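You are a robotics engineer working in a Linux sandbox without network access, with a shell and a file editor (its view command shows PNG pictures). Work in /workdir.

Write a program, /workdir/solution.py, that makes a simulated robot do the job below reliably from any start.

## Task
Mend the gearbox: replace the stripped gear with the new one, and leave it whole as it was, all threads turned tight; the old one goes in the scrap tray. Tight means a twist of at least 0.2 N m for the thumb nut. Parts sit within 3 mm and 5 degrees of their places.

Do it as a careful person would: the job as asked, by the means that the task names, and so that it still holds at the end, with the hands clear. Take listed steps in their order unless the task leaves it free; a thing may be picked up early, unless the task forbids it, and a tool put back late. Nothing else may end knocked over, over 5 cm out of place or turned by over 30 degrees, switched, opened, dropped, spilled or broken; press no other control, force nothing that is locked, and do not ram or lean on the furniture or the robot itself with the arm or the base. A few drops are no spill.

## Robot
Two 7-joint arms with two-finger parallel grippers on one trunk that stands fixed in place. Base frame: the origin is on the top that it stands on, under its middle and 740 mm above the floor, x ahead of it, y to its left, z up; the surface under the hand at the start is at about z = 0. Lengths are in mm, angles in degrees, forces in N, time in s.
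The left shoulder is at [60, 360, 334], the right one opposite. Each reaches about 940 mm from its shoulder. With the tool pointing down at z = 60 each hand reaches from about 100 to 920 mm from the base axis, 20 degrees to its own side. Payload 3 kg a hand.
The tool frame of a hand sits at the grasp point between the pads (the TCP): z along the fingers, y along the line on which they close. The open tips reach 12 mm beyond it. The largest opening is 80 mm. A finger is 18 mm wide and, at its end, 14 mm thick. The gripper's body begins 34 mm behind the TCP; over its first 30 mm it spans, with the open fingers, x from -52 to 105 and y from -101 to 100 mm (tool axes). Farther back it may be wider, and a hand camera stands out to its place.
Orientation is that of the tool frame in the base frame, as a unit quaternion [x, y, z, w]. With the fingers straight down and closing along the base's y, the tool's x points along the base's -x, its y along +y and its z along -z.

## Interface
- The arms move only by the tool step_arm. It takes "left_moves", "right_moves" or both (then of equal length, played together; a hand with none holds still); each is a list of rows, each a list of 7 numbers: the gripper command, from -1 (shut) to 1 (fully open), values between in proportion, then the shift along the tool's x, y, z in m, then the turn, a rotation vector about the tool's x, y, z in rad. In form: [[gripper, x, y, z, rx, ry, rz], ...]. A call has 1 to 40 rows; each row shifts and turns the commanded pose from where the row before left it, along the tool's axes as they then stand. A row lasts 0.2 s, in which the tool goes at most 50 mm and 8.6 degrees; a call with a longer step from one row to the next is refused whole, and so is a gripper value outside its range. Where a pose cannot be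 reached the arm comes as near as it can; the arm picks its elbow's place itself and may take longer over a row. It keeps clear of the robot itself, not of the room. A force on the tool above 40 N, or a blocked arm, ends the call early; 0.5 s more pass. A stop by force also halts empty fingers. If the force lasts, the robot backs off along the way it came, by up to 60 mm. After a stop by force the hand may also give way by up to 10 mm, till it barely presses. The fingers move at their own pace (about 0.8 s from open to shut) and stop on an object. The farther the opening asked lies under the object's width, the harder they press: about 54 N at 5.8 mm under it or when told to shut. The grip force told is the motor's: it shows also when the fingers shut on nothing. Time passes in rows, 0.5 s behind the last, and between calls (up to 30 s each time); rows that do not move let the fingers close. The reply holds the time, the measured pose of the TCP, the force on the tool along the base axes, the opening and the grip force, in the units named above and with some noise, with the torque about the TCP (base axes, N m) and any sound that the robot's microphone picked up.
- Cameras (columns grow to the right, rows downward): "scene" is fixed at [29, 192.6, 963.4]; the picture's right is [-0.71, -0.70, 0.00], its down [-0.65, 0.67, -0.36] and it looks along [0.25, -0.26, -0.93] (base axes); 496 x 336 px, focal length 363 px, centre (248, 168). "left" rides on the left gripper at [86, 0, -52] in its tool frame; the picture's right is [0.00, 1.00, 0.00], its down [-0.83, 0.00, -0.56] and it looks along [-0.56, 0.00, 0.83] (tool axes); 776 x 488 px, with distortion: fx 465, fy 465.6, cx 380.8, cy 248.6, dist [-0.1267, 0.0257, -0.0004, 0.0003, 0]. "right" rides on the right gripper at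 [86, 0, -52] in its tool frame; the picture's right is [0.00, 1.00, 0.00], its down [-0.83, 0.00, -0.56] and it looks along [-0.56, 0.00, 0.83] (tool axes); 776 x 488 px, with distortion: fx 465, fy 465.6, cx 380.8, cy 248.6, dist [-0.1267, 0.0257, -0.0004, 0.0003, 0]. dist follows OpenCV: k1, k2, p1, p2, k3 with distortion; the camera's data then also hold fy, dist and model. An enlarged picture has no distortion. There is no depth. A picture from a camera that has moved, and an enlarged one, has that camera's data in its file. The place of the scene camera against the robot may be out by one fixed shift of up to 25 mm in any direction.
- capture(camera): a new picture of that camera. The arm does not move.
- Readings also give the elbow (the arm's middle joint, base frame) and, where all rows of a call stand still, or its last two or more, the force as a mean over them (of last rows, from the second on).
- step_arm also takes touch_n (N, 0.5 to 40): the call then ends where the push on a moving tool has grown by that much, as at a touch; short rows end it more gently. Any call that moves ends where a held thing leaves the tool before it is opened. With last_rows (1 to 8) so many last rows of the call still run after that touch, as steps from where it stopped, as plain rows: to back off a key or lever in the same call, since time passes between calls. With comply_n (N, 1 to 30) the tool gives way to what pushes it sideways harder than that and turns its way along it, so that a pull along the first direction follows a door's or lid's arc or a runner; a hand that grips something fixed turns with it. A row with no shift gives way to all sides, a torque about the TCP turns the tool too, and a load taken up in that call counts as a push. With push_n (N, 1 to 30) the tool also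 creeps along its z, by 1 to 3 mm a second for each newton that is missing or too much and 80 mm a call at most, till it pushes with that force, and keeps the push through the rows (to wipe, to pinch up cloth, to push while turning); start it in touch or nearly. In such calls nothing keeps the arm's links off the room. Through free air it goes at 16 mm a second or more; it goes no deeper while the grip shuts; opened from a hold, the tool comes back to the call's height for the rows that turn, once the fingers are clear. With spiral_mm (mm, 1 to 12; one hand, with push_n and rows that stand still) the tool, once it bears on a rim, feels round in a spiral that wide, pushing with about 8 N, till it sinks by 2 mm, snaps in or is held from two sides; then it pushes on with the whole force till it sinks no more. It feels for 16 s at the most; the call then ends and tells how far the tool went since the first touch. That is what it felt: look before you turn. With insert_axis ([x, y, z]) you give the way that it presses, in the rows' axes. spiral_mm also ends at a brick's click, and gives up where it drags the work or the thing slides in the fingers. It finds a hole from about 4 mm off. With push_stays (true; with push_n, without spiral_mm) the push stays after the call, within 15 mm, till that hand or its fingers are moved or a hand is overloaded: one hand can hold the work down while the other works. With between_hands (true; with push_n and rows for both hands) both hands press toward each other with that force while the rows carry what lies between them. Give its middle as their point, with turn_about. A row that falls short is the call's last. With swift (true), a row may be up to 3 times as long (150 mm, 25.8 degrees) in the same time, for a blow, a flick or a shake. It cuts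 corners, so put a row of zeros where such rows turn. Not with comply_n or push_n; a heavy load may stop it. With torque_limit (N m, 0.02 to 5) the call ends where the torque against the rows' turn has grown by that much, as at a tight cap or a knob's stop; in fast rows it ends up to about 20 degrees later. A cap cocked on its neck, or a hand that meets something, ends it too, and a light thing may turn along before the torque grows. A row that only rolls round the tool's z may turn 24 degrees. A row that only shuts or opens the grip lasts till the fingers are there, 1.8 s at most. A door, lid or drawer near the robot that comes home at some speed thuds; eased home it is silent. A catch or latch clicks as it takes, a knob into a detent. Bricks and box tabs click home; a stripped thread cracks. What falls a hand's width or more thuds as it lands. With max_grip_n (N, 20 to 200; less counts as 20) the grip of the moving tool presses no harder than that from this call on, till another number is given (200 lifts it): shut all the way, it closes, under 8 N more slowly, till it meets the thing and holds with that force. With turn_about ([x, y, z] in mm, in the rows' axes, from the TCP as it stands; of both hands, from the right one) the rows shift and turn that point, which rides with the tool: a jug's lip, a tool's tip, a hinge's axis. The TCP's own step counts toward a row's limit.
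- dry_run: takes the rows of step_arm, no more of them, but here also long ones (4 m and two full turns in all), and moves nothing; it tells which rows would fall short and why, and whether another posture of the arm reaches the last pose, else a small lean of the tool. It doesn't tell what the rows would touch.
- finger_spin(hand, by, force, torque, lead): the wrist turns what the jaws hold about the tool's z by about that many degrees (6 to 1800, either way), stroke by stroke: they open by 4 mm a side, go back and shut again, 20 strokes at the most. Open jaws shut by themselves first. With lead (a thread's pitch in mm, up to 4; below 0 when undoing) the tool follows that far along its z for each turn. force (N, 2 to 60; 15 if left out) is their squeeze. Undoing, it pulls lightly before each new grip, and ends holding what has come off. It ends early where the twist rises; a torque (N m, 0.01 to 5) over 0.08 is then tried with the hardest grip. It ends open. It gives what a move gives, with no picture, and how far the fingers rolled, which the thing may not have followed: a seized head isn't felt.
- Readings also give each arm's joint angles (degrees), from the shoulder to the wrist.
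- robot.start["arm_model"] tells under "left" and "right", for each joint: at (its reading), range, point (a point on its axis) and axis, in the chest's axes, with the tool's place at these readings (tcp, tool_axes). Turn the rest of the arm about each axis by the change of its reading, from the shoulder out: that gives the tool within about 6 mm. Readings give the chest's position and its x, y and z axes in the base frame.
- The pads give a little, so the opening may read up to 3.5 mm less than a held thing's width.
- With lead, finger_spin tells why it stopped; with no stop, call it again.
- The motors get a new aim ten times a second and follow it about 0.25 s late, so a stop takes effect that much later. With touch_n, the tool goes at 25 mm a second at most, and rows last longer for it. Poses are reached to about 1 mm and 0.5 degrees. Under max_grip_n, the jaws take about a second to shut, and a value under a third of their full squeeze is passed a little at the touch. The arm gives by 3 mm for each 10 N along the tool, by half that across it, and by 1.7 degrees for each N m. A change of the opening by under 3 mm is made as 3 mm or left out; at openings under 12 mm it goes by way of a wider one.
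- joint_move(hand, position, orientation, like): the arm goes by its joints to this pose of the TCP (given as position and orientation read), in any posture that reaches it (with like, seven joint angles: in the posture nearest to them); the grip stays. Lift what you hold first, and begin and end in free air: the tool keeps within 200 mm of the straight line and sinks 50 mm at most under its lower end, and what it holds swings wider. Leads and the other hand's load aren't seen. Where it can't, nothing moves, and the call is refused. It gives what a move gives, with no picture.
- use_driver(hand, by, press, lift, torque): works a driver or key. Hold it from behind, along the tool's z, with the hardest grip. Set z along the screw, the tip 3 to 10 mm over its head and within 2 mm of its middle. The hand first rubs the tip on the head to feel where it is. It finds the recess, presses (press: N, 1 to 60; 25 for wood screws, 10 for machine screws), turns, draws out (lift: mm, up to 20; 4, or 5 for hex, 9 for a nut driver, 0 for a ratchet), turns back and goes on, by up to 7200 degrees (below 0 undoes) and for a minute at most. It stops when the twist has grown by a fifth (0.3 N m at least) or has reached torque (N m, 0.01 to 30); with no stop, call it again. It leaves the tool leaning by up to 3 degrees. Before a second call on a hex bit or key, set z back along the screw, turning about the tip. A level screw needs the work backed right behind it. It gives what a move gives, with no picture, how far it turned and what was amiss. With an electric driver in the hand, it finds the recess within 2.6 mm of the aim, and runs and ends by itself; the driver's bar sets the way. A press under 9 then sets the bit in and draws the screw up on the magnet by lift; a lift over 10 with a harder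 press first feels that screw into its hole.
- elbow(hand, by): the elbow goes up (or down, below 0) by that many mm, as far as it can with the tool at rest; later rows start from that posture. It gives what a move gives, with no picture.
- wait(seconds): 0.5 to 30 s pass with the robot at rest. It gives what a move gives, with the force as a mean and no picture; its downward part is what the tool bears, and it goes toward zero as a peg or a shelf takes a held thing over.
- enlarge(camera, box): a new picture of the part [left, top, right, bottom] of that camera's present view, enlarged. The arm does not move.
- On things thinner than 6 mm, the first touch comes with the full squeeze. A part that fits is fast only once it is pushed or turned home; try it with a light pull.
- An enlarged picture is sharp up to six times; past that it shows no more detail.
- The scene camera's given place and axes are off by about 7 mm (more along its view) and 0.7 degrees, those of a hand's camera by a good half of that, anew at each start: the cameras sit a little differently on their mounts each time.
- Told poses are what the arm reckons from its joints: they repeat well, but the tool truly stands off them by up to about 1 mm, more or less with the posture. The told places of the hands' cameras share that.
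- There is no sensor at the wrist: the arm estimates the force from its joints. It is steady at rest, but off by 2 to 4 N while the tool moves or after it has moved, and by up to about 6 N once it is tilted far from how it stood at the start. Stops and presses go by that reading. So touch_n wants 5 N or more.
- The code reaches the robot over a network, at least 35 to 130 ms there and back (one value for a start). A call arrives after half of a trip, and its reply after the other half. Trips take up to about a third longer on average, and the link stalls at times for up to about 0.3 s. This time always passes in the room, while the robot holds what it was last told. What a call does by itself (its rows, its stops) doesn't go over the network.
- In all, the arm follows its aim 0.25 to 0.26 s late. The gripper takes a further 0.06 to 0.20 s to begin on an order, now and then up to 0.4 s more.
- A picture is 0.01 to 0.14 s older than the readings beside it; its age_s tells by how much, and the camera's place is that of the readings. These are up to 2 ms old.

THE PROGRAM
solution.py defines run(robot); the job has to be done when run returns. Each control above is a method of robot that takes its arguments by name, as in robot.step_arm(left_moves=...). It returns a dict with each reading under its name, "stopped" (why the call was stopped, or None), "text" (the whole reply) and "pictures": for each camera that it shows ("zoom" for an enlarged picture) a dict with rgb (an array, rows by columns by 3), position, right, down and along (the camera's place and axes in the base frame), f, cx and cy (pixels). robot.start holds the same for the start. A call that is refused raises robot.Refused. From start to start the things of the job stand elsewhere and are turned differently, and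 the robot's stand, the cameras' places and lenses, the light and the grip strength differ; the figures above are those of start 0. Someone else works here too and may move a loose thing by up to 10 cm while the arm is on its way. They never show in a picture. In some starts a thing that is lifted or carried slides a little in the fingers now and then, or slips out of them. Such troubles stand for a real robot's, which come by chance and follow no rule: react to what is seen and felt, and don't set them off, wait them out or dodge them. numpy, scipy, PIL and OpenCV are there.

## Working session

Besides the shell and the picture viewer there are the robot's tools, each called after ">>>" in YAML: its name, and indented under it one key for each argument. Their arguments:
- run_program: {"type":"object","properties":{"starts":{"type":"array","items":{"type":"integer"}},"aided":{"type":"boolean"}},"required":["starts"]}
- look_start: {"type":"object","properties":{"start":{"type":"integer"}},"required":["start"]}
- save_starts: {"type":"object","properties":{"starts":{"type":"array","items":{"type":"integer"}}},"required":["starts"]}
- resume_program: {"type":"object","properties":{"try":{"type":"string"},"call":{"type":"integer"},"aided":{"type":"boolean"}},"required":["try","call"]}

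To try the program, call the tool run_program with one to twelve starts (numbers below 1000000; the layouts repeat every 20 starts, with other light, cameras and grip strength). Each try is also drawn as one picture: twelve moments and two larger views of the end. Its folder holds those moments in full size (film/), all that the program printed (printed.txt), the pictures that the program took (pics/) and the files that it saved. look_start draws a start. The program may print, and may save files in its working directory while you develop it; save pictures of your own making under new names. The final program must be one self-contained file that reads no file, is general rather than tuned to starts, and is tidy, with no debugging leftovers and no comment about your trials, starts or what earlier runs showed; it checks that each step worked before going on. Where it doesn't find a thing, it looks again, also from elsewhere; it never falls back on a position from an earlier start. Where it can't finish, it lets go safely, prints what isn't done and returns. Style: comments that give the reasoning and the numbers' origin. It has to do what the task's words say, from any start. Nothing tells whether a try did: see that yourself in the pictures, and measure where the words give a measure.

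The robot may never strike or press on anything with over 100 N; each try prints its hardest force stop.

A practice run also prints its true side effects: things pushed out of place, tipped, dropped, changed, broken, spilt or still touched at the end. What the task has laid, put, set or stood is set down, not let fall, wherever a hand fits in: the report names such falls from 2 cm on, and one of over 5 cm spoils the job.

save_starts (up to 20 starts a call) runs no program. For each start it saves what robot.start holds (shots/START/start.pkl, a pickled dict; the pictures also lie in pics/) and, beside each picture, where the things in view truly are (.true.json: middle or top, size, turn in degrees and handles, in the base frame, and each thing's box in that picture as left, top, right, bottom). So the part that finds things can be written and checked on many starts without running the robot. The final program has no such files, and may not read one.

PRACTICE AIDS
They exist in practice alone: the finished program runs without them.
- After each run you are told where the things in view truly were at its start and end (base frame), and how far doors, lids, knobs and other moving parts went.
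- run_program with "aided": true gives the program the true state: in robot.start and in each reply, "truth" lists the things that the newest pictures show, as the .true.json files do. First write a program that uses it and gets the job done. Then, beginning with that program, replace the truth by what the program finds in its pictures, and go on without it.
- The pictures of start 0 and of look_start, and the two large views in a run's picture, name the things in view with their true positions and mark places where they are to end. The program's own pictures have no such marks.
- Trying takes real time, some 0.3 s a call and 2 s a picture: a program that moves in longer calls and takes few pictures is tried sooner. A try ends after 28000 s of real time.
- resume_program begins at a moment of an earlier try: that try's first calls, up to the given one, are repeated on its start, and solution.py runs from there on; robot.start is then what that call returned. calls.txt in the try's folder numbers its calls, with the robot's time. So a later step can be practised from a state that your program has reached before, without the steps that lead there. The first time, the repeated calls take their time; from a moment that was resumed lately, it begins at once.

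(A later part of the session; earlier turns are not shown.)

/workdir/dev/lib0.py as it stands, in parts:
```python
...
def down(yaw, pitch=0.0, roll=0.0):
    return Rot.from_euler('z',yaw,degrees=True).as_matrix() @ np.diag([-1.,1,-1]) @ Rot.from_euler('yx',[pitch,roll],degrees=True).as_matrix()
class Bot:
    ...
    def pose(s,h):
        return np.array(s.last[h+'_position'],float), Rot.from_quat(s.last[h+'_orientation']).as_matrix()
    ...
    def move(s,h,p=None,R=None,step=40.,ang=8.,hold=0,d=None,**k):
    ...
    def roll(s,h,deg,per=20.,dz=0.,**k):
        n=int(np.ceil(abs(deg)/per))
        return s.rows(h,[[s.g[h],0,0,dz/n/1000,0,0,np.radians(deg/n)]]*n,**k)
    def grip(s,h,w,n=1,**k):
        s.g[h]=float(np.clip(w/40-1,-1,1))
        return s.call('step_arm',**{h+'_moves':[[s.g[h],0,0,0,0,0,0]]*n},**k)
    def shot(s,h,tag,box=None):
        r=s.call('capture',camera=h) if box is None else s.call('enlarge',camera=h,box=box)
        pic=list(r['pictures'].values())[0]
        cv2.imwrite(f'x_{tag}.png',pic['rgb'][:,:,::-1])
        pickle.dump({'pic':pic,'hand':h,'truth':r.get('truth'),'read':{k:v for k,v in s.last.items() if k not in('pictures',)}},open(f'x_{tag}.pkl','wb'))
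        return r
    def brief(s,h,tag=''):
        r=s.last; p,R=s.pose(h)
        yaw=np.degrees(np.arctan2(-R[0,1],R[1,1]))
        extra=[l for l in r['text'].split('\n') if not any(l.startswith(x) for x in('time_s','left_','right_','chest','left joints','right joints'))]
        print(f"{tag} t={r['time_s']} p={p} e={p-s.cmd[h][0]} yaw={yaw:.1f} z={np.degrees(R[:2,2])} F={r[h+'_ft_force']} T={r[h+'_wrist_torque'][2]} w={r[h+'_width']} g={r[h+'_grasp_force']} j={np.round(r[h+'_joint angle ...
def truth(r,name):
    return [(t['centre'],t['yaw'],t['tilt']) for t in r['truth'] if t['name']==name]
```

>>> resume_program:
  try: "006_start0"
  call: 75
  aided: true

```text
start 0: the program ran to its end; ended at 259 s after 101 calls; force stops 0; side effects: none; picture: runs/007_start0/film.png
truly, at the start (base frame, mm): gearbox base middle [291.0, 16.0, 39.0], turned -97.0 degrees; red gear middle [298.0, 79.0, 44.0], turned -97.0 degrees; new gear middle [248.0, -216.0, 24.0], turned 51.0 degrees; blue gear middle [289.0, -1.0, 49.0], turned -97.0 degrees; green gear middle [284.0, -45.0, 49.0], turned -97.0 degrees; clear cover middle [291.0, 16.0, 70.0], turned -97.0 degrees; thumb nut middle [303.0, 118.0, 72.0], turned -97.0 degrees; thumb nut middle [279.0, -85.0, 72.0], turned -97.0 degrees; stripped gear middle [297.0, 39.0, 44.0], turned -97.0 degrees; scrap top [287.0, 300.0, 4.0], turned -101.0 degrees; gearbox leaflet middle [543.0, 17.0, 133.0], turned -89.0 degrees; scrap tray middle [287.0, 300.0, 14.0], turned -101.0 degrees; gear board middle [285.0, -222.0, 12.0], turned -55.0 degrees
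truly, at the end (base frame, mm): gearbox base middle [290.0, 17.0, 39.0], turned -97.0 degrees; red gear middle [298.0, 79.0, 44.0], turned -97.0 degrees; new gear middle [248.0, -216.0, 24.0], turned 51.0 degrees; blue gear middle [289.0, 0.0, 49.0], turned -97.0 degrees; green gear middle [283.0, -45.0, 49.0], turned -97.0 degrees; clear cover middle [290.0, 17.0, 70.0], turned -97.0 degrees; thumb nut middle [303.0, 118.0, 72.0], turned -97.0 degrees; thumb nut middle [278.0, -84.0, 78.0], turned -159.0 degrees; stripped gear middle [296.0, 39.0, 44.0], turned -97.0 degrees; gear board middle [285.0, -222.0, 12.0], turned -55.0 degrees; gearbox leaflet middle [543.0, 17.0, 133.0], turned -89.0 degrees
p=[278.9 -84.1  92.4] e=[-0.09  0.39  2.23] yaw=-0.1 z=[-0.11 -0.23] F=[-1.2, 0.6, -0.6] T=0.16 w=23.8 g=20.6 j=[ 50  17  12 138  -8  25  70]
  turn t=201.2 p=[278.5 -84.6  93.6] e=[-0.49 -0.11  3.02] yaw=-0.0 z=[ 0.11 -0.23] F=[-0.5, 0.5, -0.2] T=0.13 w=23.1 g=25.9 j=[ 50  17  12 138  -8  25  70]
     pull t=202.4 p=[278.3 -84.4  95.3] e=[-0.69  0.09  2.72] yaw=-0.2 z=[ 0.11 -0.11] F=[0.3, 0.7, -1.3] T=0.09 w=23.1 g=25.3 j=[ 50  17  12 138  -8  25  70]
10 [([303.0, 118.0, 72.0], -97.0, 0), ([278.0, -85.0, 80.0], 106.0, 0)] [([290.0, 17.0, 39.0], -97.0, 0)] 48.32622218132019
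  turn t=210.0 p=[278.2 -83.9  94.2] e=[-0.79  0.59  3.2 ] yaw=-0.1 z=[0. 0.] F=[-1.3, -0.3, -0.7] T=0.1 w=23.1 g=25.3 j=[ 50  17  13 138  -8  25  70]
  turn t=216.6 p=[278.5 -84.3  94.5] e=[-0.49  0.19  3.08] yaw=-0.0 z=[ 0.   -0.34] F=[0.6, 0.5, 0.6] T=0.11 w=22.8 g=26.3 j=[ 50  17  13 138  -8  25  70]
     pull t=217.8 p=[278.5 -84.1  96.6] e=[-0.49  0.39  3.18] yaw=-0.2 z=[-0.   -0.34] F=[-0.2, -0.3, -0.6] T=0.08 w=22.8 g=26.6 j=[ 50  17  13 138  -8  25  69]
12 [([303.0, 118.0, 72.0], -97.0, 0), ([278.0, -85.0, 80.0], 36.0, 0)] [([290.0, 17.0, 39.0], -97.0, 0)] 58.37888741493225
  turn t=225.5 p=[278.3 -84.1  95.4] e=[-0.69  0.39  3.57] yaw=0.2 z=[0. 0.] F=[-0.8, 0.4, 0.2] T=0.22 w=23.1 g=26.4 j=[ 51  17  12 138  -8  26  69]
  turn t=232.2 p=[278.3 -84.   96.2] e=[-0.68  0.49  3.95] yaw=-0.2 z=[-0.11  0.  ] F=[-1.1, 0.6, -0.1] T=0.16 w=23.1 g=20.5 j=[ 51  17  12 138  -8  26  69]
     pull t=233.4 p=[278.3 -84.   97.9] e=[-0.68  0.49  3.65] yaw=-0.1 z=[-0.11  0.  ] F=[-0.9, 0.1, 0.1] T=0.1 w=23.1 g=20.5 j=[ 51  16  12 138  -8  26  69]
14 [([303.0, 118.0, 72.0], -97.0, 0), ([278.0, -84.0, 80.0], -36.0, 0)] [([290.0, 17.0, 39.0], -97.0, 0)] 68.08063888549805
  turn t=241.7 p=[278.2 -84.   97.3] e=[-0.78  0.49  4.63] yaw=0.1 z=[-0.23 -0.11] F=[-1.5, 0.8, -0.6] T=0.06 w=19.2 g=0.2 j=[ 50  16  12 138  -8  26  69]
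  turn t=247.9 p=[278.3 -84.5  97.4] e=[-0.68 -0.01  4.32] yaw=0.2 z=[-0.11 -0.34] F=[-0.7, 0.8, -0.1] T=0.08 w=19.2 g=0.2 j=[ 50  16  12 138  -8  26  70]
     pull t=249.1 p=[278.3 -84.1  99.7] e=[-0.68  0.39  4.62] yaw=-0.3 z=[-0.   -0.34] F=[0.0, 1.4, 0.1] T=0.05 w=19.2 g=0.0 j=[ 50  16  13 138  -8  26  69]
16 [([303.0, 118.0, 72.0], -97.0, 0), ([278.0, -84.0, 78.0], -161.0, 0)] [([290.0, 17.0, 39.0], -97.0, 0)] 76.30818057060242
  turn t=256.3 p=[278.6 -84.4  98.3] e=[-0.38  0.09  4.8 ] yaw=0.5 z=[0. 0.] F=[-0.8, 1.4, 0.8] T=0.08 w=20.3 g=0.0 j=[ 50  16  13 138  -8  26  70]
```

```bash
cd /workdir; head -20 $(ls -d runs/* | tail -1)/printed.txt | cut -c1-170
```

```text
dict_keys(['stopped', 'text', 'time_s', 'left_position', 'left_orientation', 'left_ft_force', 'left_wrist_torque', 'left_width', 'left_grasp_force', 'left_joint angles', 
  turn t=124.0 p=[278.7 -84.   86.4] e=[-0.3   0.5  -0.02] yaw=0.5 z=[ 0.   -0.11] F=[0.2, -0.5, -1.2] T=0.24 w=23.4 g=25.5 j=[ 51  18  11 138  -8  24  70]
     pull t=125.2 p=[278.7 -84.1  88.2] e=[-0.3   0.4  -0.22] yaw=0.2 z=[0. 0.] F=[-0.9, 0.2, -2.0] T=0.06 w=23.4 g=25.4 j=[ 51  18  11 138  -8  25  70]
0 [([303.0, 118.0, 72.0], -97.0, 0), ([278.0, -84.0, 80.0], 72.0, 0)] [([291.0, 17.0, 39.0], -97.0, 0)] 4.359563112258911
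  turn t=132.4 p=[278.8 -84.1  86.6] e=[-0.2   0.4  -0.23] yaw=0.3 z=[-0.23 -0.12] F=[-1.7, 0.3, 0.6] T=0.21 w=23.4 g=24.4 j=[ 51  18  12 138  -8  24  70]
  turn t=139.1 p=[278.7 -84.   87.4] e=[-0.3   0.5   0.15] yaw=0.1 z=[0. 0.] F=[-1.6, -0.1, 0.6] T=0.18 w=23.4 g=22.7 j=[ 51  18  11 138  -8  24  70]
     pull t=140.3 p=[278.7 -84.   89.7] e=[-0.3   0.5   0.45] yaw=-0.1 z=[0. 0.] F=[-1.2, -0.5, -0.4] T=0.05 w=23.4 g=22.4 j=[ 51  18  12 138  -8  25  70]
2 [([303.0, 118.0, 72.0], -97.0, 0), ([278.0, -84.0, 80.0], 0.0, 0)] [([291.0, 17.0, 39.0], -97.0, 0)] 13.304791688919067
  turn t=148.0 p=[278.6 -84.2  88.4] e=[-0.4   0.3   0.73] yaw=0.0 z=[0.23 0.11] F=[-1.1, 1.0, -0.3] T=-0.01 w=23.4 g=25.6 j=[ 51  18  11 138  -9  25  70]
  turn t=154.7 p=[278.5 -84.5  89.5] e=[-0.49 -0.    1.42] yaw=0.1 z=[ 0.   -0.23] F=[-0.6, 1.5, -0.3] T=0.12 w=23.4 g=25.9 j=[ 51  18  12 138  -8  25  70]
     pull t=155.9 p=[278.3 -84.2  91.5] e=[-0.69  0.3   1.42] yaw=-0.0 z=[ 0.   -0.23] F=[-0.9, -0.6, -0.5] T=0.13 w=23.4 g=25.6 j=[ 51  17  12 138  -8  25  70]
4 [([303.0, 118.0, 72.0], -97.0, 0), ([278.0, -85.0, 81.0], -72.0, 0)] [([291.0, 17.0, 39.0], -97.0, 0)] 22.493350505828857
  turn t=163.7 p=[278.2 -84.2  89.6] e=[-0.79  0.3   1.1 ] yaw=0.1 z=[0.23 0.11] F=[-2.1, -0.3, -0.1] T=0.24 w=23.4 g=24.8 j=[ 51  18  12 138  -9  25  70]
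  turn t=170.2 p=[278.6 -84.   90.7] e=[-0.39  0.5   1.78] yaw=0.0 z=[-0.11 -0.34] F=[-0.9, 0.1, -0.4] T=0.25 w=23.4 g=25.6 j=[ 50  17  12 138  -8  25  70]
     pull t=171.4 p=[278.7 -84.   92.5] e=[-0.29  0.5   1.58] yaw=-0.1 z=[-0.11 -0.34] F=[-0.7, 0.1, -0.9] T=0.13 w=23.4 g=25.6 j=[ 50  17  12 138  -8  25  69]
6 [([303.0, 118.0, 72.0], -97.0, 0), ([278.0, -84.0, 81.0], -138.0, 0)] [([290.0, 17.0, 39.0], -97.0, 0)] 31.633049726486206
  turn t=179.0 p=[278.6 -83.9  91.2] e=[-0.39  0.6   1.87] yaw=0.0 z=[-0.23 -0.11] F=[-0.9, 1.3, -0.3] T=-0.06 w=24.1 g=26.5 j=[ 50  17  12 138  -8  25  70]
  turn t=185.7 p=[279.  -84.2  91.7] e=[0.01 0.29 1.95] yaw=0.2 z=[0.11 0.  ] F=[-0.6, -0.5, -0.1] T=0.18 w=24.1 g=21.4 j=[ 51  17  12 138  -9  25  70]
     pull t=186.9 p=[278.5 -84.4  93.9] e=[-0.49  0.09  2.15] yaw=-0.0 z=[0.11 0.  ] F=[-0.5, 0.5, -0.6] T=0.12 w=24.1 g=21.5 j=[ 50  17  12 138  -9  25  70]
8 [([303.0, 118.0, 72.0], -97.0, 0), ([278.0, -85.0, 81.0], 162.0, 0)] [([290.0, 17.0, 39.0], -97.0, 0)] 39.690364360809326
```

```bash
cd /workdir; python3 -c "
import cv2,numpy as np
a=cv2.imread('runs/004_start0/x_fing80.png');b=cv2.imread('runs/004_start0/x_fing40.png');c=cv2.imread('runs/007_start0/x_s8.png')
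print(a.shape,b.shape)
g=lambda x:(255*(x/255.)**0.55).astype('uint8')
f=lambda x:cv2.resize(x,(776,int(776*x.shape[0]/x.shape[1])))
M=np.vstack([f(g(b)),f(cv2.resize(c[250:488,200:560],None,fx=2,fy=2))])
cv2.imwrite('dev/v.png',M)"
```

```text
(487, 776, 3) (487, 776, 3)
```

View /workdir/dev/v.png

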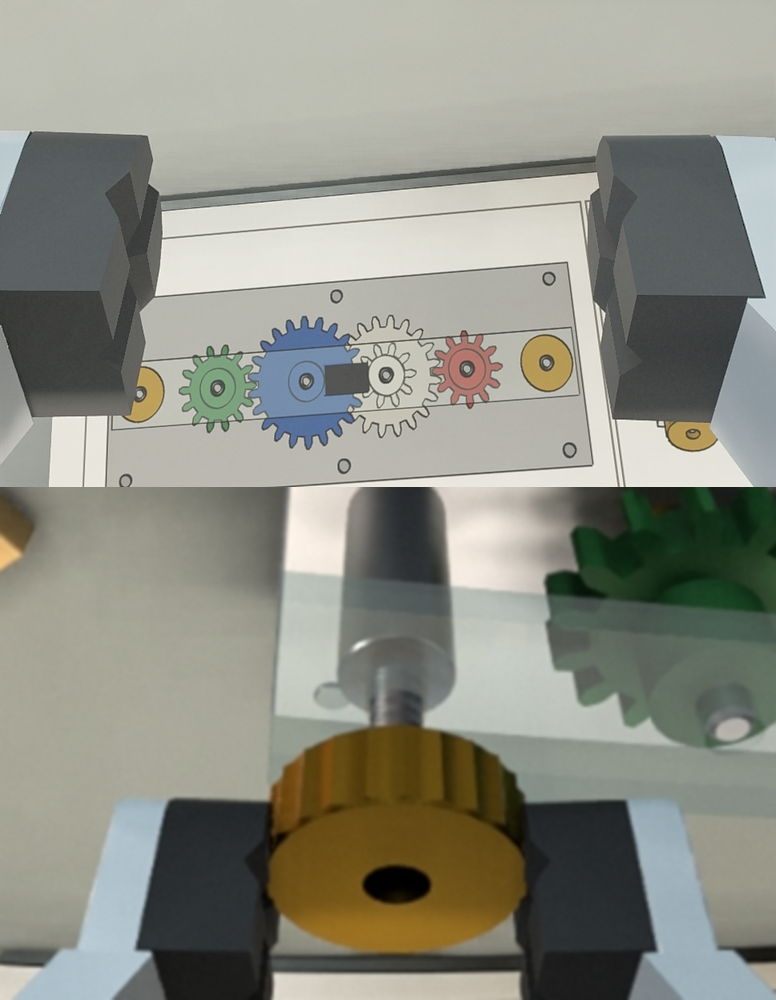

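```bash
cd /workdir; cat >> dev/lib0.py <<'E'
def sync(b,h): b.cmd[h]=b.pose(h)
def go(b,h,p,R=None,**k):
    pm,Rm=b.pose(h); pc,Rc=b.cmd[h]
    if np.linalg.norm(pm-pc)>1.8: b.cmd[h]=(pm,Rc)
    return b.move(h,p,R,**k)
def unscrew(b,h,p,yaw,n=16):
    go(b,h,[p[0],p[1],150],down(yaw)); b.grip(h,36); b.roll(h,120)
    go(b,h,[p[0],p[1],95],step=20); go(b,h,[p[0],p[1],80],step=8)
    for i in range(n):
        b.grip(h,20,max_grip_n=25); b.roll(h,-150,per=22,dz=-150/360)
        if i==n-1: break
        b.grip(h,34); sync(b,h); 
        b.roll(h,150,per=24,dz=b.pose(h)[0][2]-(80+(i+1)*150/360))
    b.brief(h,'unscrewed')
def put(b,h,xy,z,w,yaw=None,hi=130):
    p=b.pose(h)[0]; go(b,h,[p[0],p[1],hi],step=15)
    go(b,h,[*xy,hi],None if yaw is None else down(yaw)); go(b,h,[*xy,z+6],step=25)
    go(b,h,[*xy,z-5],step=2,touch_n=6); b.brief(h,'put'); b.grip(h,w); go(b,h,[*xy,hi])
E
cat dev/lib0.py > solution.py; cat >> solution.py <<'E'
def run(robot):
    b=Bot(robot); h='left'
    b.move(h,[279,-84.5,86],down(-30))
    b.grip(h,20,max_grip_n=25); b.move(h,d=[0,0,25],step=5); b.brief(h,'lift'); b.shot(h,'nut_hand')
    put(b,h,[190,-110],14,40); b.shot(h,'nut_table')
    go(b,h,[300,0,250],down(0)); go(b,h,[350,450,300],down(0))
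    h='right'
    go(b,h,[330,-100,300],down(30))
    unscrew(b,h,[303,118],30)
    b.move(h,d=[0,0,25],step=5); b.brief(h,'lift'); b.shot(h,'nut_hand2')
    put(b,h,[210,150],14,40,yaw=0); b.shot(h,'nut_table2')
    b.grip(h,80)
    go(b,h,[291,17,140],down(-7)); b.shot(h,'cov0'); b.shot(h,'cov0z',[0,120,300,320])
    b.grip(h,40)
    go(b,h,[291,17,100],step=20); go(b,h,[291,17,80],step=8); b.shot(h,'cov1')
    b.grip(h,0,max_grip_n=25); b.brief(h,'cover grip'); b.shot(h,'cov2')
    b.move(h,d=[0,0,8],step=2); b.brief(h,'lift'); b.shot(h,'cov3')
    b.move(h,d=[0,0,30],step=5); b.brief(h,'lift'); b.shot(h,'cov4')
    put(b,h,[390,17],20,40); r=b.shot(h,'cov5'); print(truth(r,'clear cover'))
    b.grip(h,80)
    go(b,h,[291,17,140],down(-7)); b.shot(h,'open0')
    b.shot(h,'open0z',[220,110,420,270]);b.shot(h,'open0z2',[370,110,590,270])
    go(b,h,[320,17,150],down(-7,34)); b.shot(h,'open1')
    go(b,h,[291,17,130],down(60)); b.shot(h,'open2')
    go(b,h,[291,17,130],down(0)); 
    b.grip(h,32)
    go(b,h,[289,0,85]); go(b,h,[289,0,62],step=8); b.shot(h,'blue0')
    b.grip(h,0,max_grip_n=25); b.brief(h,'blue grip'); b.shot(h,'blue1')
    b.move(h,d=[0,0,30],step=3); b.brief(h,'lift'); b.shot(h,'blue2')
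    put(b,h,[190,30],23,34); r=b.shot(h,'blue3'); print(truth(r,'blue gear'))
    go(b,h,[291,17,130],down(0)); b.shot(h,'open3')
    go(b,h,[296,39,85]); go(b,h,[296,39,62],step=8); b.shot(h,'old0')
    b.grip(h,0,max_grip_n=25); b.brief(h,'old grip'); b.shot(h,'old1')
    b.move(h,d=[0,0,42],step=3); b.brief(h,'lift'); b.shot(h,'old2')
    put(b,h,[287,300],37,34,yaw=30); r=b.shot(h,'old3'); print(truth(r,'stripped gear'))
    b.grip(h,80)
    go(b,h,[291,17,140],down(-7)); b.shot(h,'bare0')
    b.shot(h,'bare0z',[220,110,420,270]);b.shot(h,'bare0z2',[370,110,590,270])
    go(b,h,[270,17,120],down(-7,-20)); b.shot(h,'bare1')
    go(b,h,[330,-100,250],down(0)); go(b,h,[450,-400,300],down(0))
E
```

```text
(no output)
```

>>> resume_program:
  try: "006_start0"
  call: 75
  aided: true

```text
start 0: the program ran to its end; ended at 348 s after 161 calls; force stops 1, the hardest at 40 N; side effects: none; picture: runs/008_start0/film.png
truly, at the start (base frame, mm): gearbox base middle [291.0, 16.0, 39.0], turned -97.0 degrees; red gear middle [298.0, 79.0, 44.0], turned -97.0 degrees; new gear middle [248.0, -216.0, 24.0], turned 51.0 degrees; blue gear middle [289.0, -1.0, 49.0], turned -97.0 degrees; green gear middle [284.0, -45.0, 49.0], turned -97.0 degrees; clear cover middle [291.0, 16.0, 70.0], turned -97.0 degrees; thumb nut middle [303.0, 118.0, 72.0], turned -97.0 degrees; thumb nut middle [279.0, -85.0, 72.0], turned -97.0 degrees; stripped gear middle [297.0, 39.0, 44.0], turned -97.0 degrees; scrap top [287.0, 300.0, 4.0], turned -101.0 degrees; gearbox leaflet middle [543.0, 17.0, 133.0], turned -89.0 degrees; scrap tray middle [287.0, 300.0, 14.0], turned -101.0 degrees; gear board middle [285.0, -222.0, 12.0], turned -55.0 degrees
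truly, at the end (base frame, mm): gearbox base middle [293.0, 21.0, 39.0], turned -98.0 degrees; red gear middle [302.0, 83.0, 44.0], turned -79.0 degrees; new gear middle [248.0, -216.0, 24.0], turned 51.0 degrees; blue gear middle [191.0, 30.0, 10.0], turned -98.0 degrees; green gear middle [285.0, -41.0, 49.0], turned -98.0 degrees; clear cover middle [390.0, 14.0, 10.0], turned -97.0 degrees; thumb nut middle [210.0, 149.0, 7.0], turned 0.0 degrees; thumb nut middle [190.0, -110.0, 7.0], turned -67.0 degrees; stripped gear middle [299.0, 42.0, 44.0], turned -110.0 degrees; scrap top [287.0, 300.0, 4.0], turned -101.0 degrees; scrap tray middle [287.0, 300.0, 14.0], turned -101.0 degrees; gear board middle [285.0, -222.0, 12.0], turned -55.0 degrees
0.3, -0.5] T=0.0 w=23.4 g=23.9 j=[110  28 -46 128  34  37 -20]
put t=264.5 p=[209.4 149.2  15.4] e=[0. 0. 0.] yaw=-0.1 z=[-0.11 -0.23] F=[-1.1, 0.4, 1.0] T=0.12 w=23.4 g=24.1 j=[120  44 -41 124  56  34  36] stopped in row 5 (right hand): the force on the tool changed by as much as was asked; the commanded pose now lies on the row's line, as far along as the tool got
cover grip t=277.3 p=[291.6  18.8  80.2] e=[0.6 1.8 0.2] yaw=-6.8 z=[ 0.11 -0.01] F=[-1.8, 3.5, 3.1] T=0.11 w=21.3 g=21.2 j=[120  25 -54 144  47  28  32]
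lift t=278.9 p=[291.7  18.6  87.5] e=[ 0.7  1.6 -0.5] yaw=-6.8 z=[0.25 0.33] F=[0.0, 3.7, -1.3] T=0.1 w=21.3 g=21.1 j=[123  25 -57 145  46  29  32]
lift t=280.8 p=[291.3  16.7 117.8] e=[ 0.3 -0.3 -0.2] yaw=-6.8 z=[ 0.11 -0.01] F=[-1.3, 0.4, -1.2] T=0.01 w=21.3 g=21.6 j=[131  20 -67 146  38  31  38]
put t=286.4 p=[391.   17.4  20.1] e=[0. 0. 0.] yaw=-6.8 z=[0.12 0.11] F=[-2.2, 0.8, -0.1] T=0.04 w=21.3 g=20.7 j=[ 96  40 -41 130  57  30  16] stopped in row 6 (right hand): the force on the tool changed by as much as was asked; the commanded pose now lies on the row's line, as far along as the tool got
[([390.0, 14.0, 10.0], -97.0, 0)]
blue grip t=307.5 p=[288.2  -0.6  62. ] e=[-0.8 -0.6 -0. ] yaw=-0.2 z=[ 0.11 -0.11] F=[-1.0, 0.0, 0.9] T=0.12 w=17.1 g=20.1 j=[114  25 -48 147  50  24  22]
lift t=310.3 p=[289.   -0.5  91.6] e=[ 0.  -0.5 -0.4] yaw=-0.2 z=[ 0.11 -0.11] F=[-0.9, 0.2, 0.0] T=-0.03 w=17.1 g=20.4 j=[122  20 -57 149  40  26  29]
put t=316.1 p=[189.8  30.   22.9] e=[0. 0. 0.] yaw=-0.2 z=[ 0.11 -0.  ] F=[-1.5, 1.0, 0.7] T=0.22 w=17.1 g=20.7 j=[120  29 -37 146  60  19  28] stopped in row 5 (right hand): the force on the tool changed by as much as was asked; the commanded pose now lies on the row's line, as far along as the tool got
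[([191.0, 30.0, 10.0], -98.0, 0)]
old grip t=325.4 p=[296.3  39.5  71.3] e=[-0.4 -0.5  0.2] yaw=0.1 z=[-0.11 -0.11] F=[-1.6, 0.1, 0.1] T=0.19 w=5.6 g=27.7 j=[111  26 -46 141  43  27  29] stops so far: 1, the hardest at 40 N
lift t=327.3 p=[296.2  40.   90.6] e=[0. 0. 0.] yaw=0.0 z=[-0.11 -0.11] F=[-1.3, 0.4, 1.2] T=0.08 w=0.7 g=0.0 j=[114  23 -50 142  38  28  32] stops so far: 1, the hardest at 40 N stopped in row 7 (right hand): the held thing left the tool; the commanded pose is now the measured one
put t=334.6 p=[287.5 300.5  32.9] e=[0.5 0.5 0.9] yaw=29.8 z=[-0.25  0.05] F=[-2.6, -0.2, 0.8] T=0.0 w=0.7 g=0.0 j=[ 97  56 -32  87  37  48  21] stops so far: 1, the hardest at 40 N
[([299.0, 42.0, 44.0], -110.0, 0)]
```

```bash
cd /workdir; cat > dev/m.py <<'E'
import sys,cv2,numpy as np
d=sys.argv[1]; n=sys.argv[2].split(','); cols=int(sys.argv[3]) if len(sys.argv)>3 else 2; w=int(sys.argv[4]) if len(sys.argv)>4 else 776
h=int(w*488/776)
ims=[]
for k in n:
    im=cv2.imread(f'{d}/x_{k}.png') 
    if im is None: im=cv2.imread(f'{d}/{k}.png')
    s=min(w/im.shape[1],h/im.shape[0]); im=cv2.resize(im,None,fx=s,fy=s,interpolation=cv2.INTER_AREA)
    c=np.zeros((h,w,3),'uint8'); c[:im.shape[0],:im.shape[1]]=im[:h,:w]
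    cv2.putText(c,k,(5,20),0,0.6,(0,255,255),2); ims.append(c)
while len(ims)%cols: ims.append(ims[0]*0)
cv2.imwrite('/workdir/dev/v.png',np.vstack([np.hstack(ims[i:i+cols]) for i in range(0,len(ims),cols)]))
E
python3 dev/m.py runs/008_start0 cov3,cov4,open0z,open0z2,blue2,old0
```

```text
(no output)
```

View /workdir/dev/v.png

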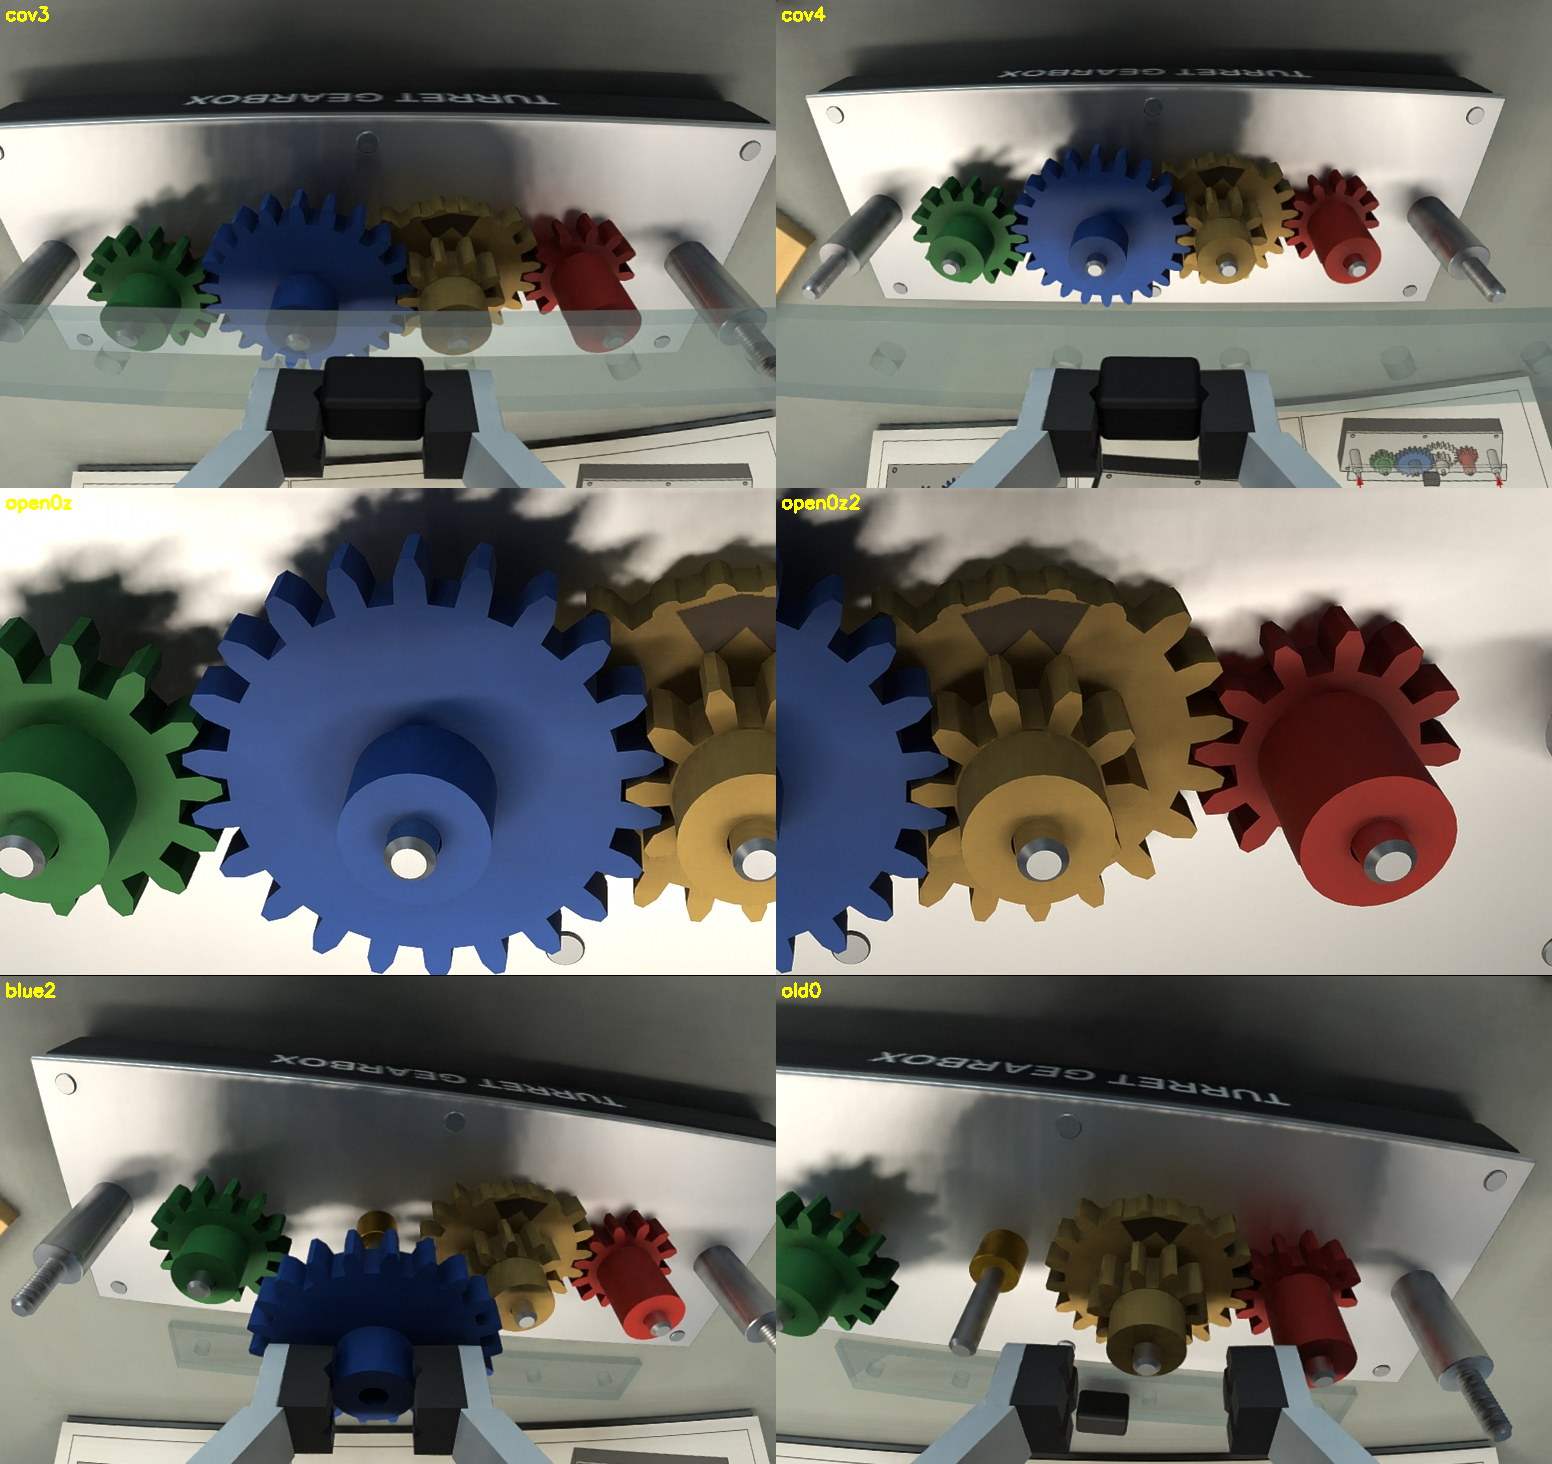

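```bash
cd /workdir
python3 - <<'E'
import pickle,numpy as np,cv2
from scipy.spatial.transform import Rotation as Rot
np.set_printoptions(suppress=True,precision=2,linewidth=200)
T=[]
for s in range(20):
    d=pickle.load(open(f'shots/{s}/start.pkl','rb'))
    o=[]
    for h in('left','right'):
        p=d['pictures'][h]; R=Rot.from_quat(d[h+'_orientation']).as_matrix()
        C=np.array([p['right'],p['down'],p['along']])@R
        o+=[R.T@(p['position']-d[h+'_position']),np.round(C[2],3),p['f'],p['cx'],p['cy'],p['dist'][0]]
        if s<12 and h=='right': T.append(np.hstack([p['rgb'][340:,90:230],p['rgb'][340:,530:670]]))
    if s<6: print(s,*o)
cv2.imwrite('dev/v.png',np.vstack([np.hstack(T[i:i+4]) for i in range(0,12,4)])[:,:,::-1])
E
```

```text
0 [ 85.7    0.87 -51.3 ] [-0.56 -0.    0.83] 465.0 380.8 248.6 -0.1267 [ 86.61  -0.36 -52.23] [-0.56 -0.    0.83] 465.0 380.8 248.6 -0.1267
1 [ 85.6    0.17 -51.63] [-0.56 -0.    0.83] 465.0 380.8 248.6 -0.1267 [ 86.9    0.17 -52.5 ] [-0.56  0.    0.83] 465.0 380.8 248.6 -0.1267
2 [ 86.    -0.63 -51.5 ] [-0.56  0.    0.83] 465.0 380.8 248.6 -0.1267 [ 86.29   0.67 -52.77] [-0.56  0.    0.83] 465.0 380.8 248.6 -0.1267
3 [ 85.9  -0.9 -51.6] [-0.56  0.    0.83] 465.0 380.8 248.6 -0.1267 [ 86.39   0.4  -52.77] [-0.56  0.    0.83] 465.0 380.8 248.6 -0.1267
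4 [ 86.8  -0.8 -51.7] [-0.56 -0.    0.83] 465.0 380.8 248.6 -0.1267 [ 86.    0.3 -52.6] [-0.56 -0.    0.83] 465.0 380.8 248.6 -0.1267
5 [ 86.7   0.8 -51.5] [-0.56 -0.    0.83] 465.0 380.8 248.6 -0.1267 [ 86.8  -0.1 -52.4] [-0.56 -0.    0.83] 465.0 380.8 248.6 -0.1267
```

View /workdir/dev/v.png

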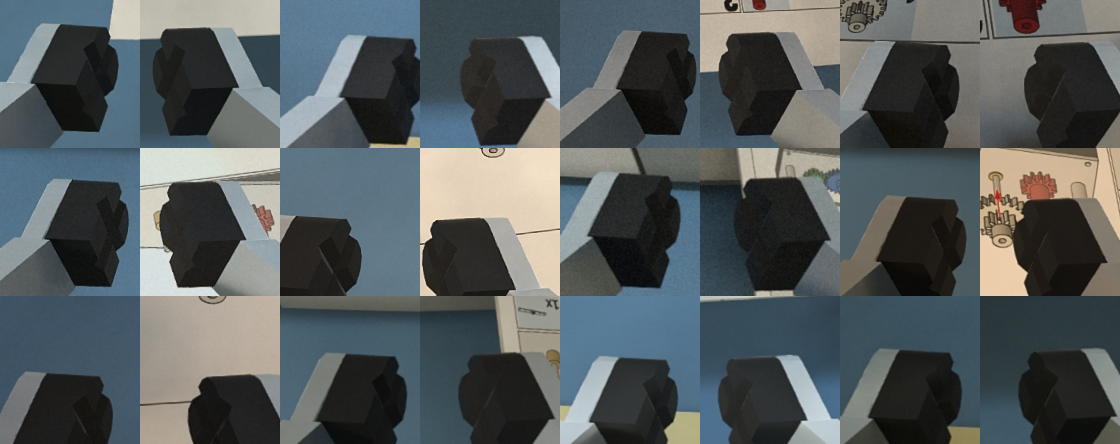

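```bash
cd /workdir; python3 - <<'E'
import pickle,numpy as np,cv2,glob
from scipy.spatial.transform import Rotation as Rot
np.set_printoptions(suppress=True,precision=2,linewidth=200)
for f in sorted(glob.glob('runs/008_start0/x_*.pkl'))[::2]+sorted(glob.glob('runs/003_start0/x_*.pkl')):
    d=pickle.load(open(f,'rb')); h=d.get('hand','right'); p=d['pic']; r=d['read']
    R=Rot.from_quat(r[h+'_orientation']).as_matrix()
    C=np.array([p['right'],p['down'],p['along']])@R
    print(f[5:],h,R.T@(p['position']-r[h+'_position']),np.round(C[2]*1000,1),np.round(C[0]*1000,1),p['f'],r[h+'_position'])
E
python3 dev/m.py runs/008_start0 bare0z,bare1,nut_table,cov5
```

```text
008_start0/x_bare0.pkl right [ 86.11   0.17 -52.78] [-562.8   -3.5  826.6] [  -2.5 1000.     2.6] 465.0 [290.3, 17.7, 140.0]
008_start0/x_bare0z2.pkl right [ 85.75  -0.3  -52.58] [-563.6   -4.7  826.2] [  -1.4 1000.     4.7] 1368.4 [290.3, 17.7, 140.0]
008_start0/x_blue0.pkl right [ 86.9   -0.15 -52.57] [-562.7   -1.6  826.6] [   0.4 1000.     2.3] 465.0 [288.3, -0.7, 62.0]
008_start0/x_blue2.pkl right [ 86.4    0.05 -52.77] [-562.2   -0.5  827. ] [   0.1 1000.     0.6] 465.0 [289.0, -0.5, 91.6]
008_start0/x_cov0.pkl right [ 86.92  -0.01 -52.2 ] [-563.8   -2.2  825.9] [  -0.3 1000.     2.4] 465.0 [291.0, 16.6, 139.8]
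008_start0/x_cov1.pkl right [ 86.81  -0.11 -52.58] [-562.3   -1.6  827. ] [  -0.9 1000.     1.2] 465.0 [291.6, 17.3, 80.0]
008_start0/x_cov3.pkl right [ 86.65  -0.21 -52.42] [-562.3   -3.   826.9] [  -0.9 1000.     3. ] 465.0 [291.7, 18.6, 87.5]
008_start0/x_cov5.pkl right [ 86.3    0.13 -52.83] [-561.5   -2.2  827.5] [ -1.3 999.9   1.8] 465.0 [389.3, 16.9, 129.9]
008_start0/x_nut_hand2.pkl right [ 86.43   0.19 -52.68] [-561.1   -0.7  827.7] [  -1.9 1000.    -0.4] 465.0 [302.6, 118.1, 111.8]
008_start0/x_nut_table2.pkl right [ 86.91   0.02 -52.33] [-562.9   -2.8  826.5] [  -0.8 1000.     2.8] 465.0 [210.0, 149.1, 129.9]
008_start0/x_old1.pkl right [ 86.9    0.17 -52.53] [-562.8   -2.3  826.6] [  -1.3 1000.     1.9] 465.0 [296.3, 39.5, 71.3]
008_start0/x_old3.pkl right [ 86.41   0.26 -52.81] [-562.1   -3.1  827. ] [  -1.8 1000.     2.6] 465.0 [287.0, 299.7, 130.0]
008_start0/x_open0z.pkl right [ 86.74   0.01 -52.54] [-563.3   -0.8  826.1] [  -0.5 1000.     0.6] 1383.2 [290.4, 17.6, 140.4]
008_start0/x_open1.pkl right [ 87.15  -0.4  -52.19] [-563.4   -0.8  826.2] [  -1.2 1000.    -0. ] 465.0 [319.8, 17.5, 149.8]
008_start0/x_open3.pkl right [ 87.22  -0.16 -52.18] [-565.2   -2.8  825. ] [  -2.3 1000.     1.9] 465.0 [291.5, 17.4, 129.5]
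003_start0/x_a.pkl right [ 86.8   -0.73 -52.6 ] [-562.4    0.9  826.9] [   0.4 1000.    -0.8] 465.0 [249.9, 16.6, 250.7]
003_start0/x_b.pkl right [ 86.81  -0.42 -52.32] [-563.7   -0.6  826. ] [  -0.5 1000.     0.3] 465.0 [291.5, 17.1, 139.3]
003_start0/x_bz.pkl right [ 86.99  -0.54 -52.52] [-564.4    0.3  825.5] [  -0.3 1000.    -0.6] 897.2 [291.5, 17.1, 139.3]
003_start0/x_c.pkl right [ 86.79  -0.21 -52.46] [-563.8   -2.5  825.9] [ -2.3 999.9   1.5] 465.0 [319.5, 15.9, 171.8]
003_start0/x_d.pkl right [ 86.89  -0.41 -52.55] [-563.2    0.8  826.3] [   2.2 1000.     0.5] 465.0 [270.3, 16.3, 168.9]
003_start0/x_e.pkl right [ 86.86  -0.14 -52.87] [-563.     1.   826.5] [   1.  1000.    -0.7] 465.0 [399.8, 16.2, 229.5]
003_start0/x_f.pkl right [ 86.5    0.02 -52.67] [-561.7   -1.1  827.4] [  -0.8 1000.     0.8] 465.0 [274.1, -215.1, 140.7]
```

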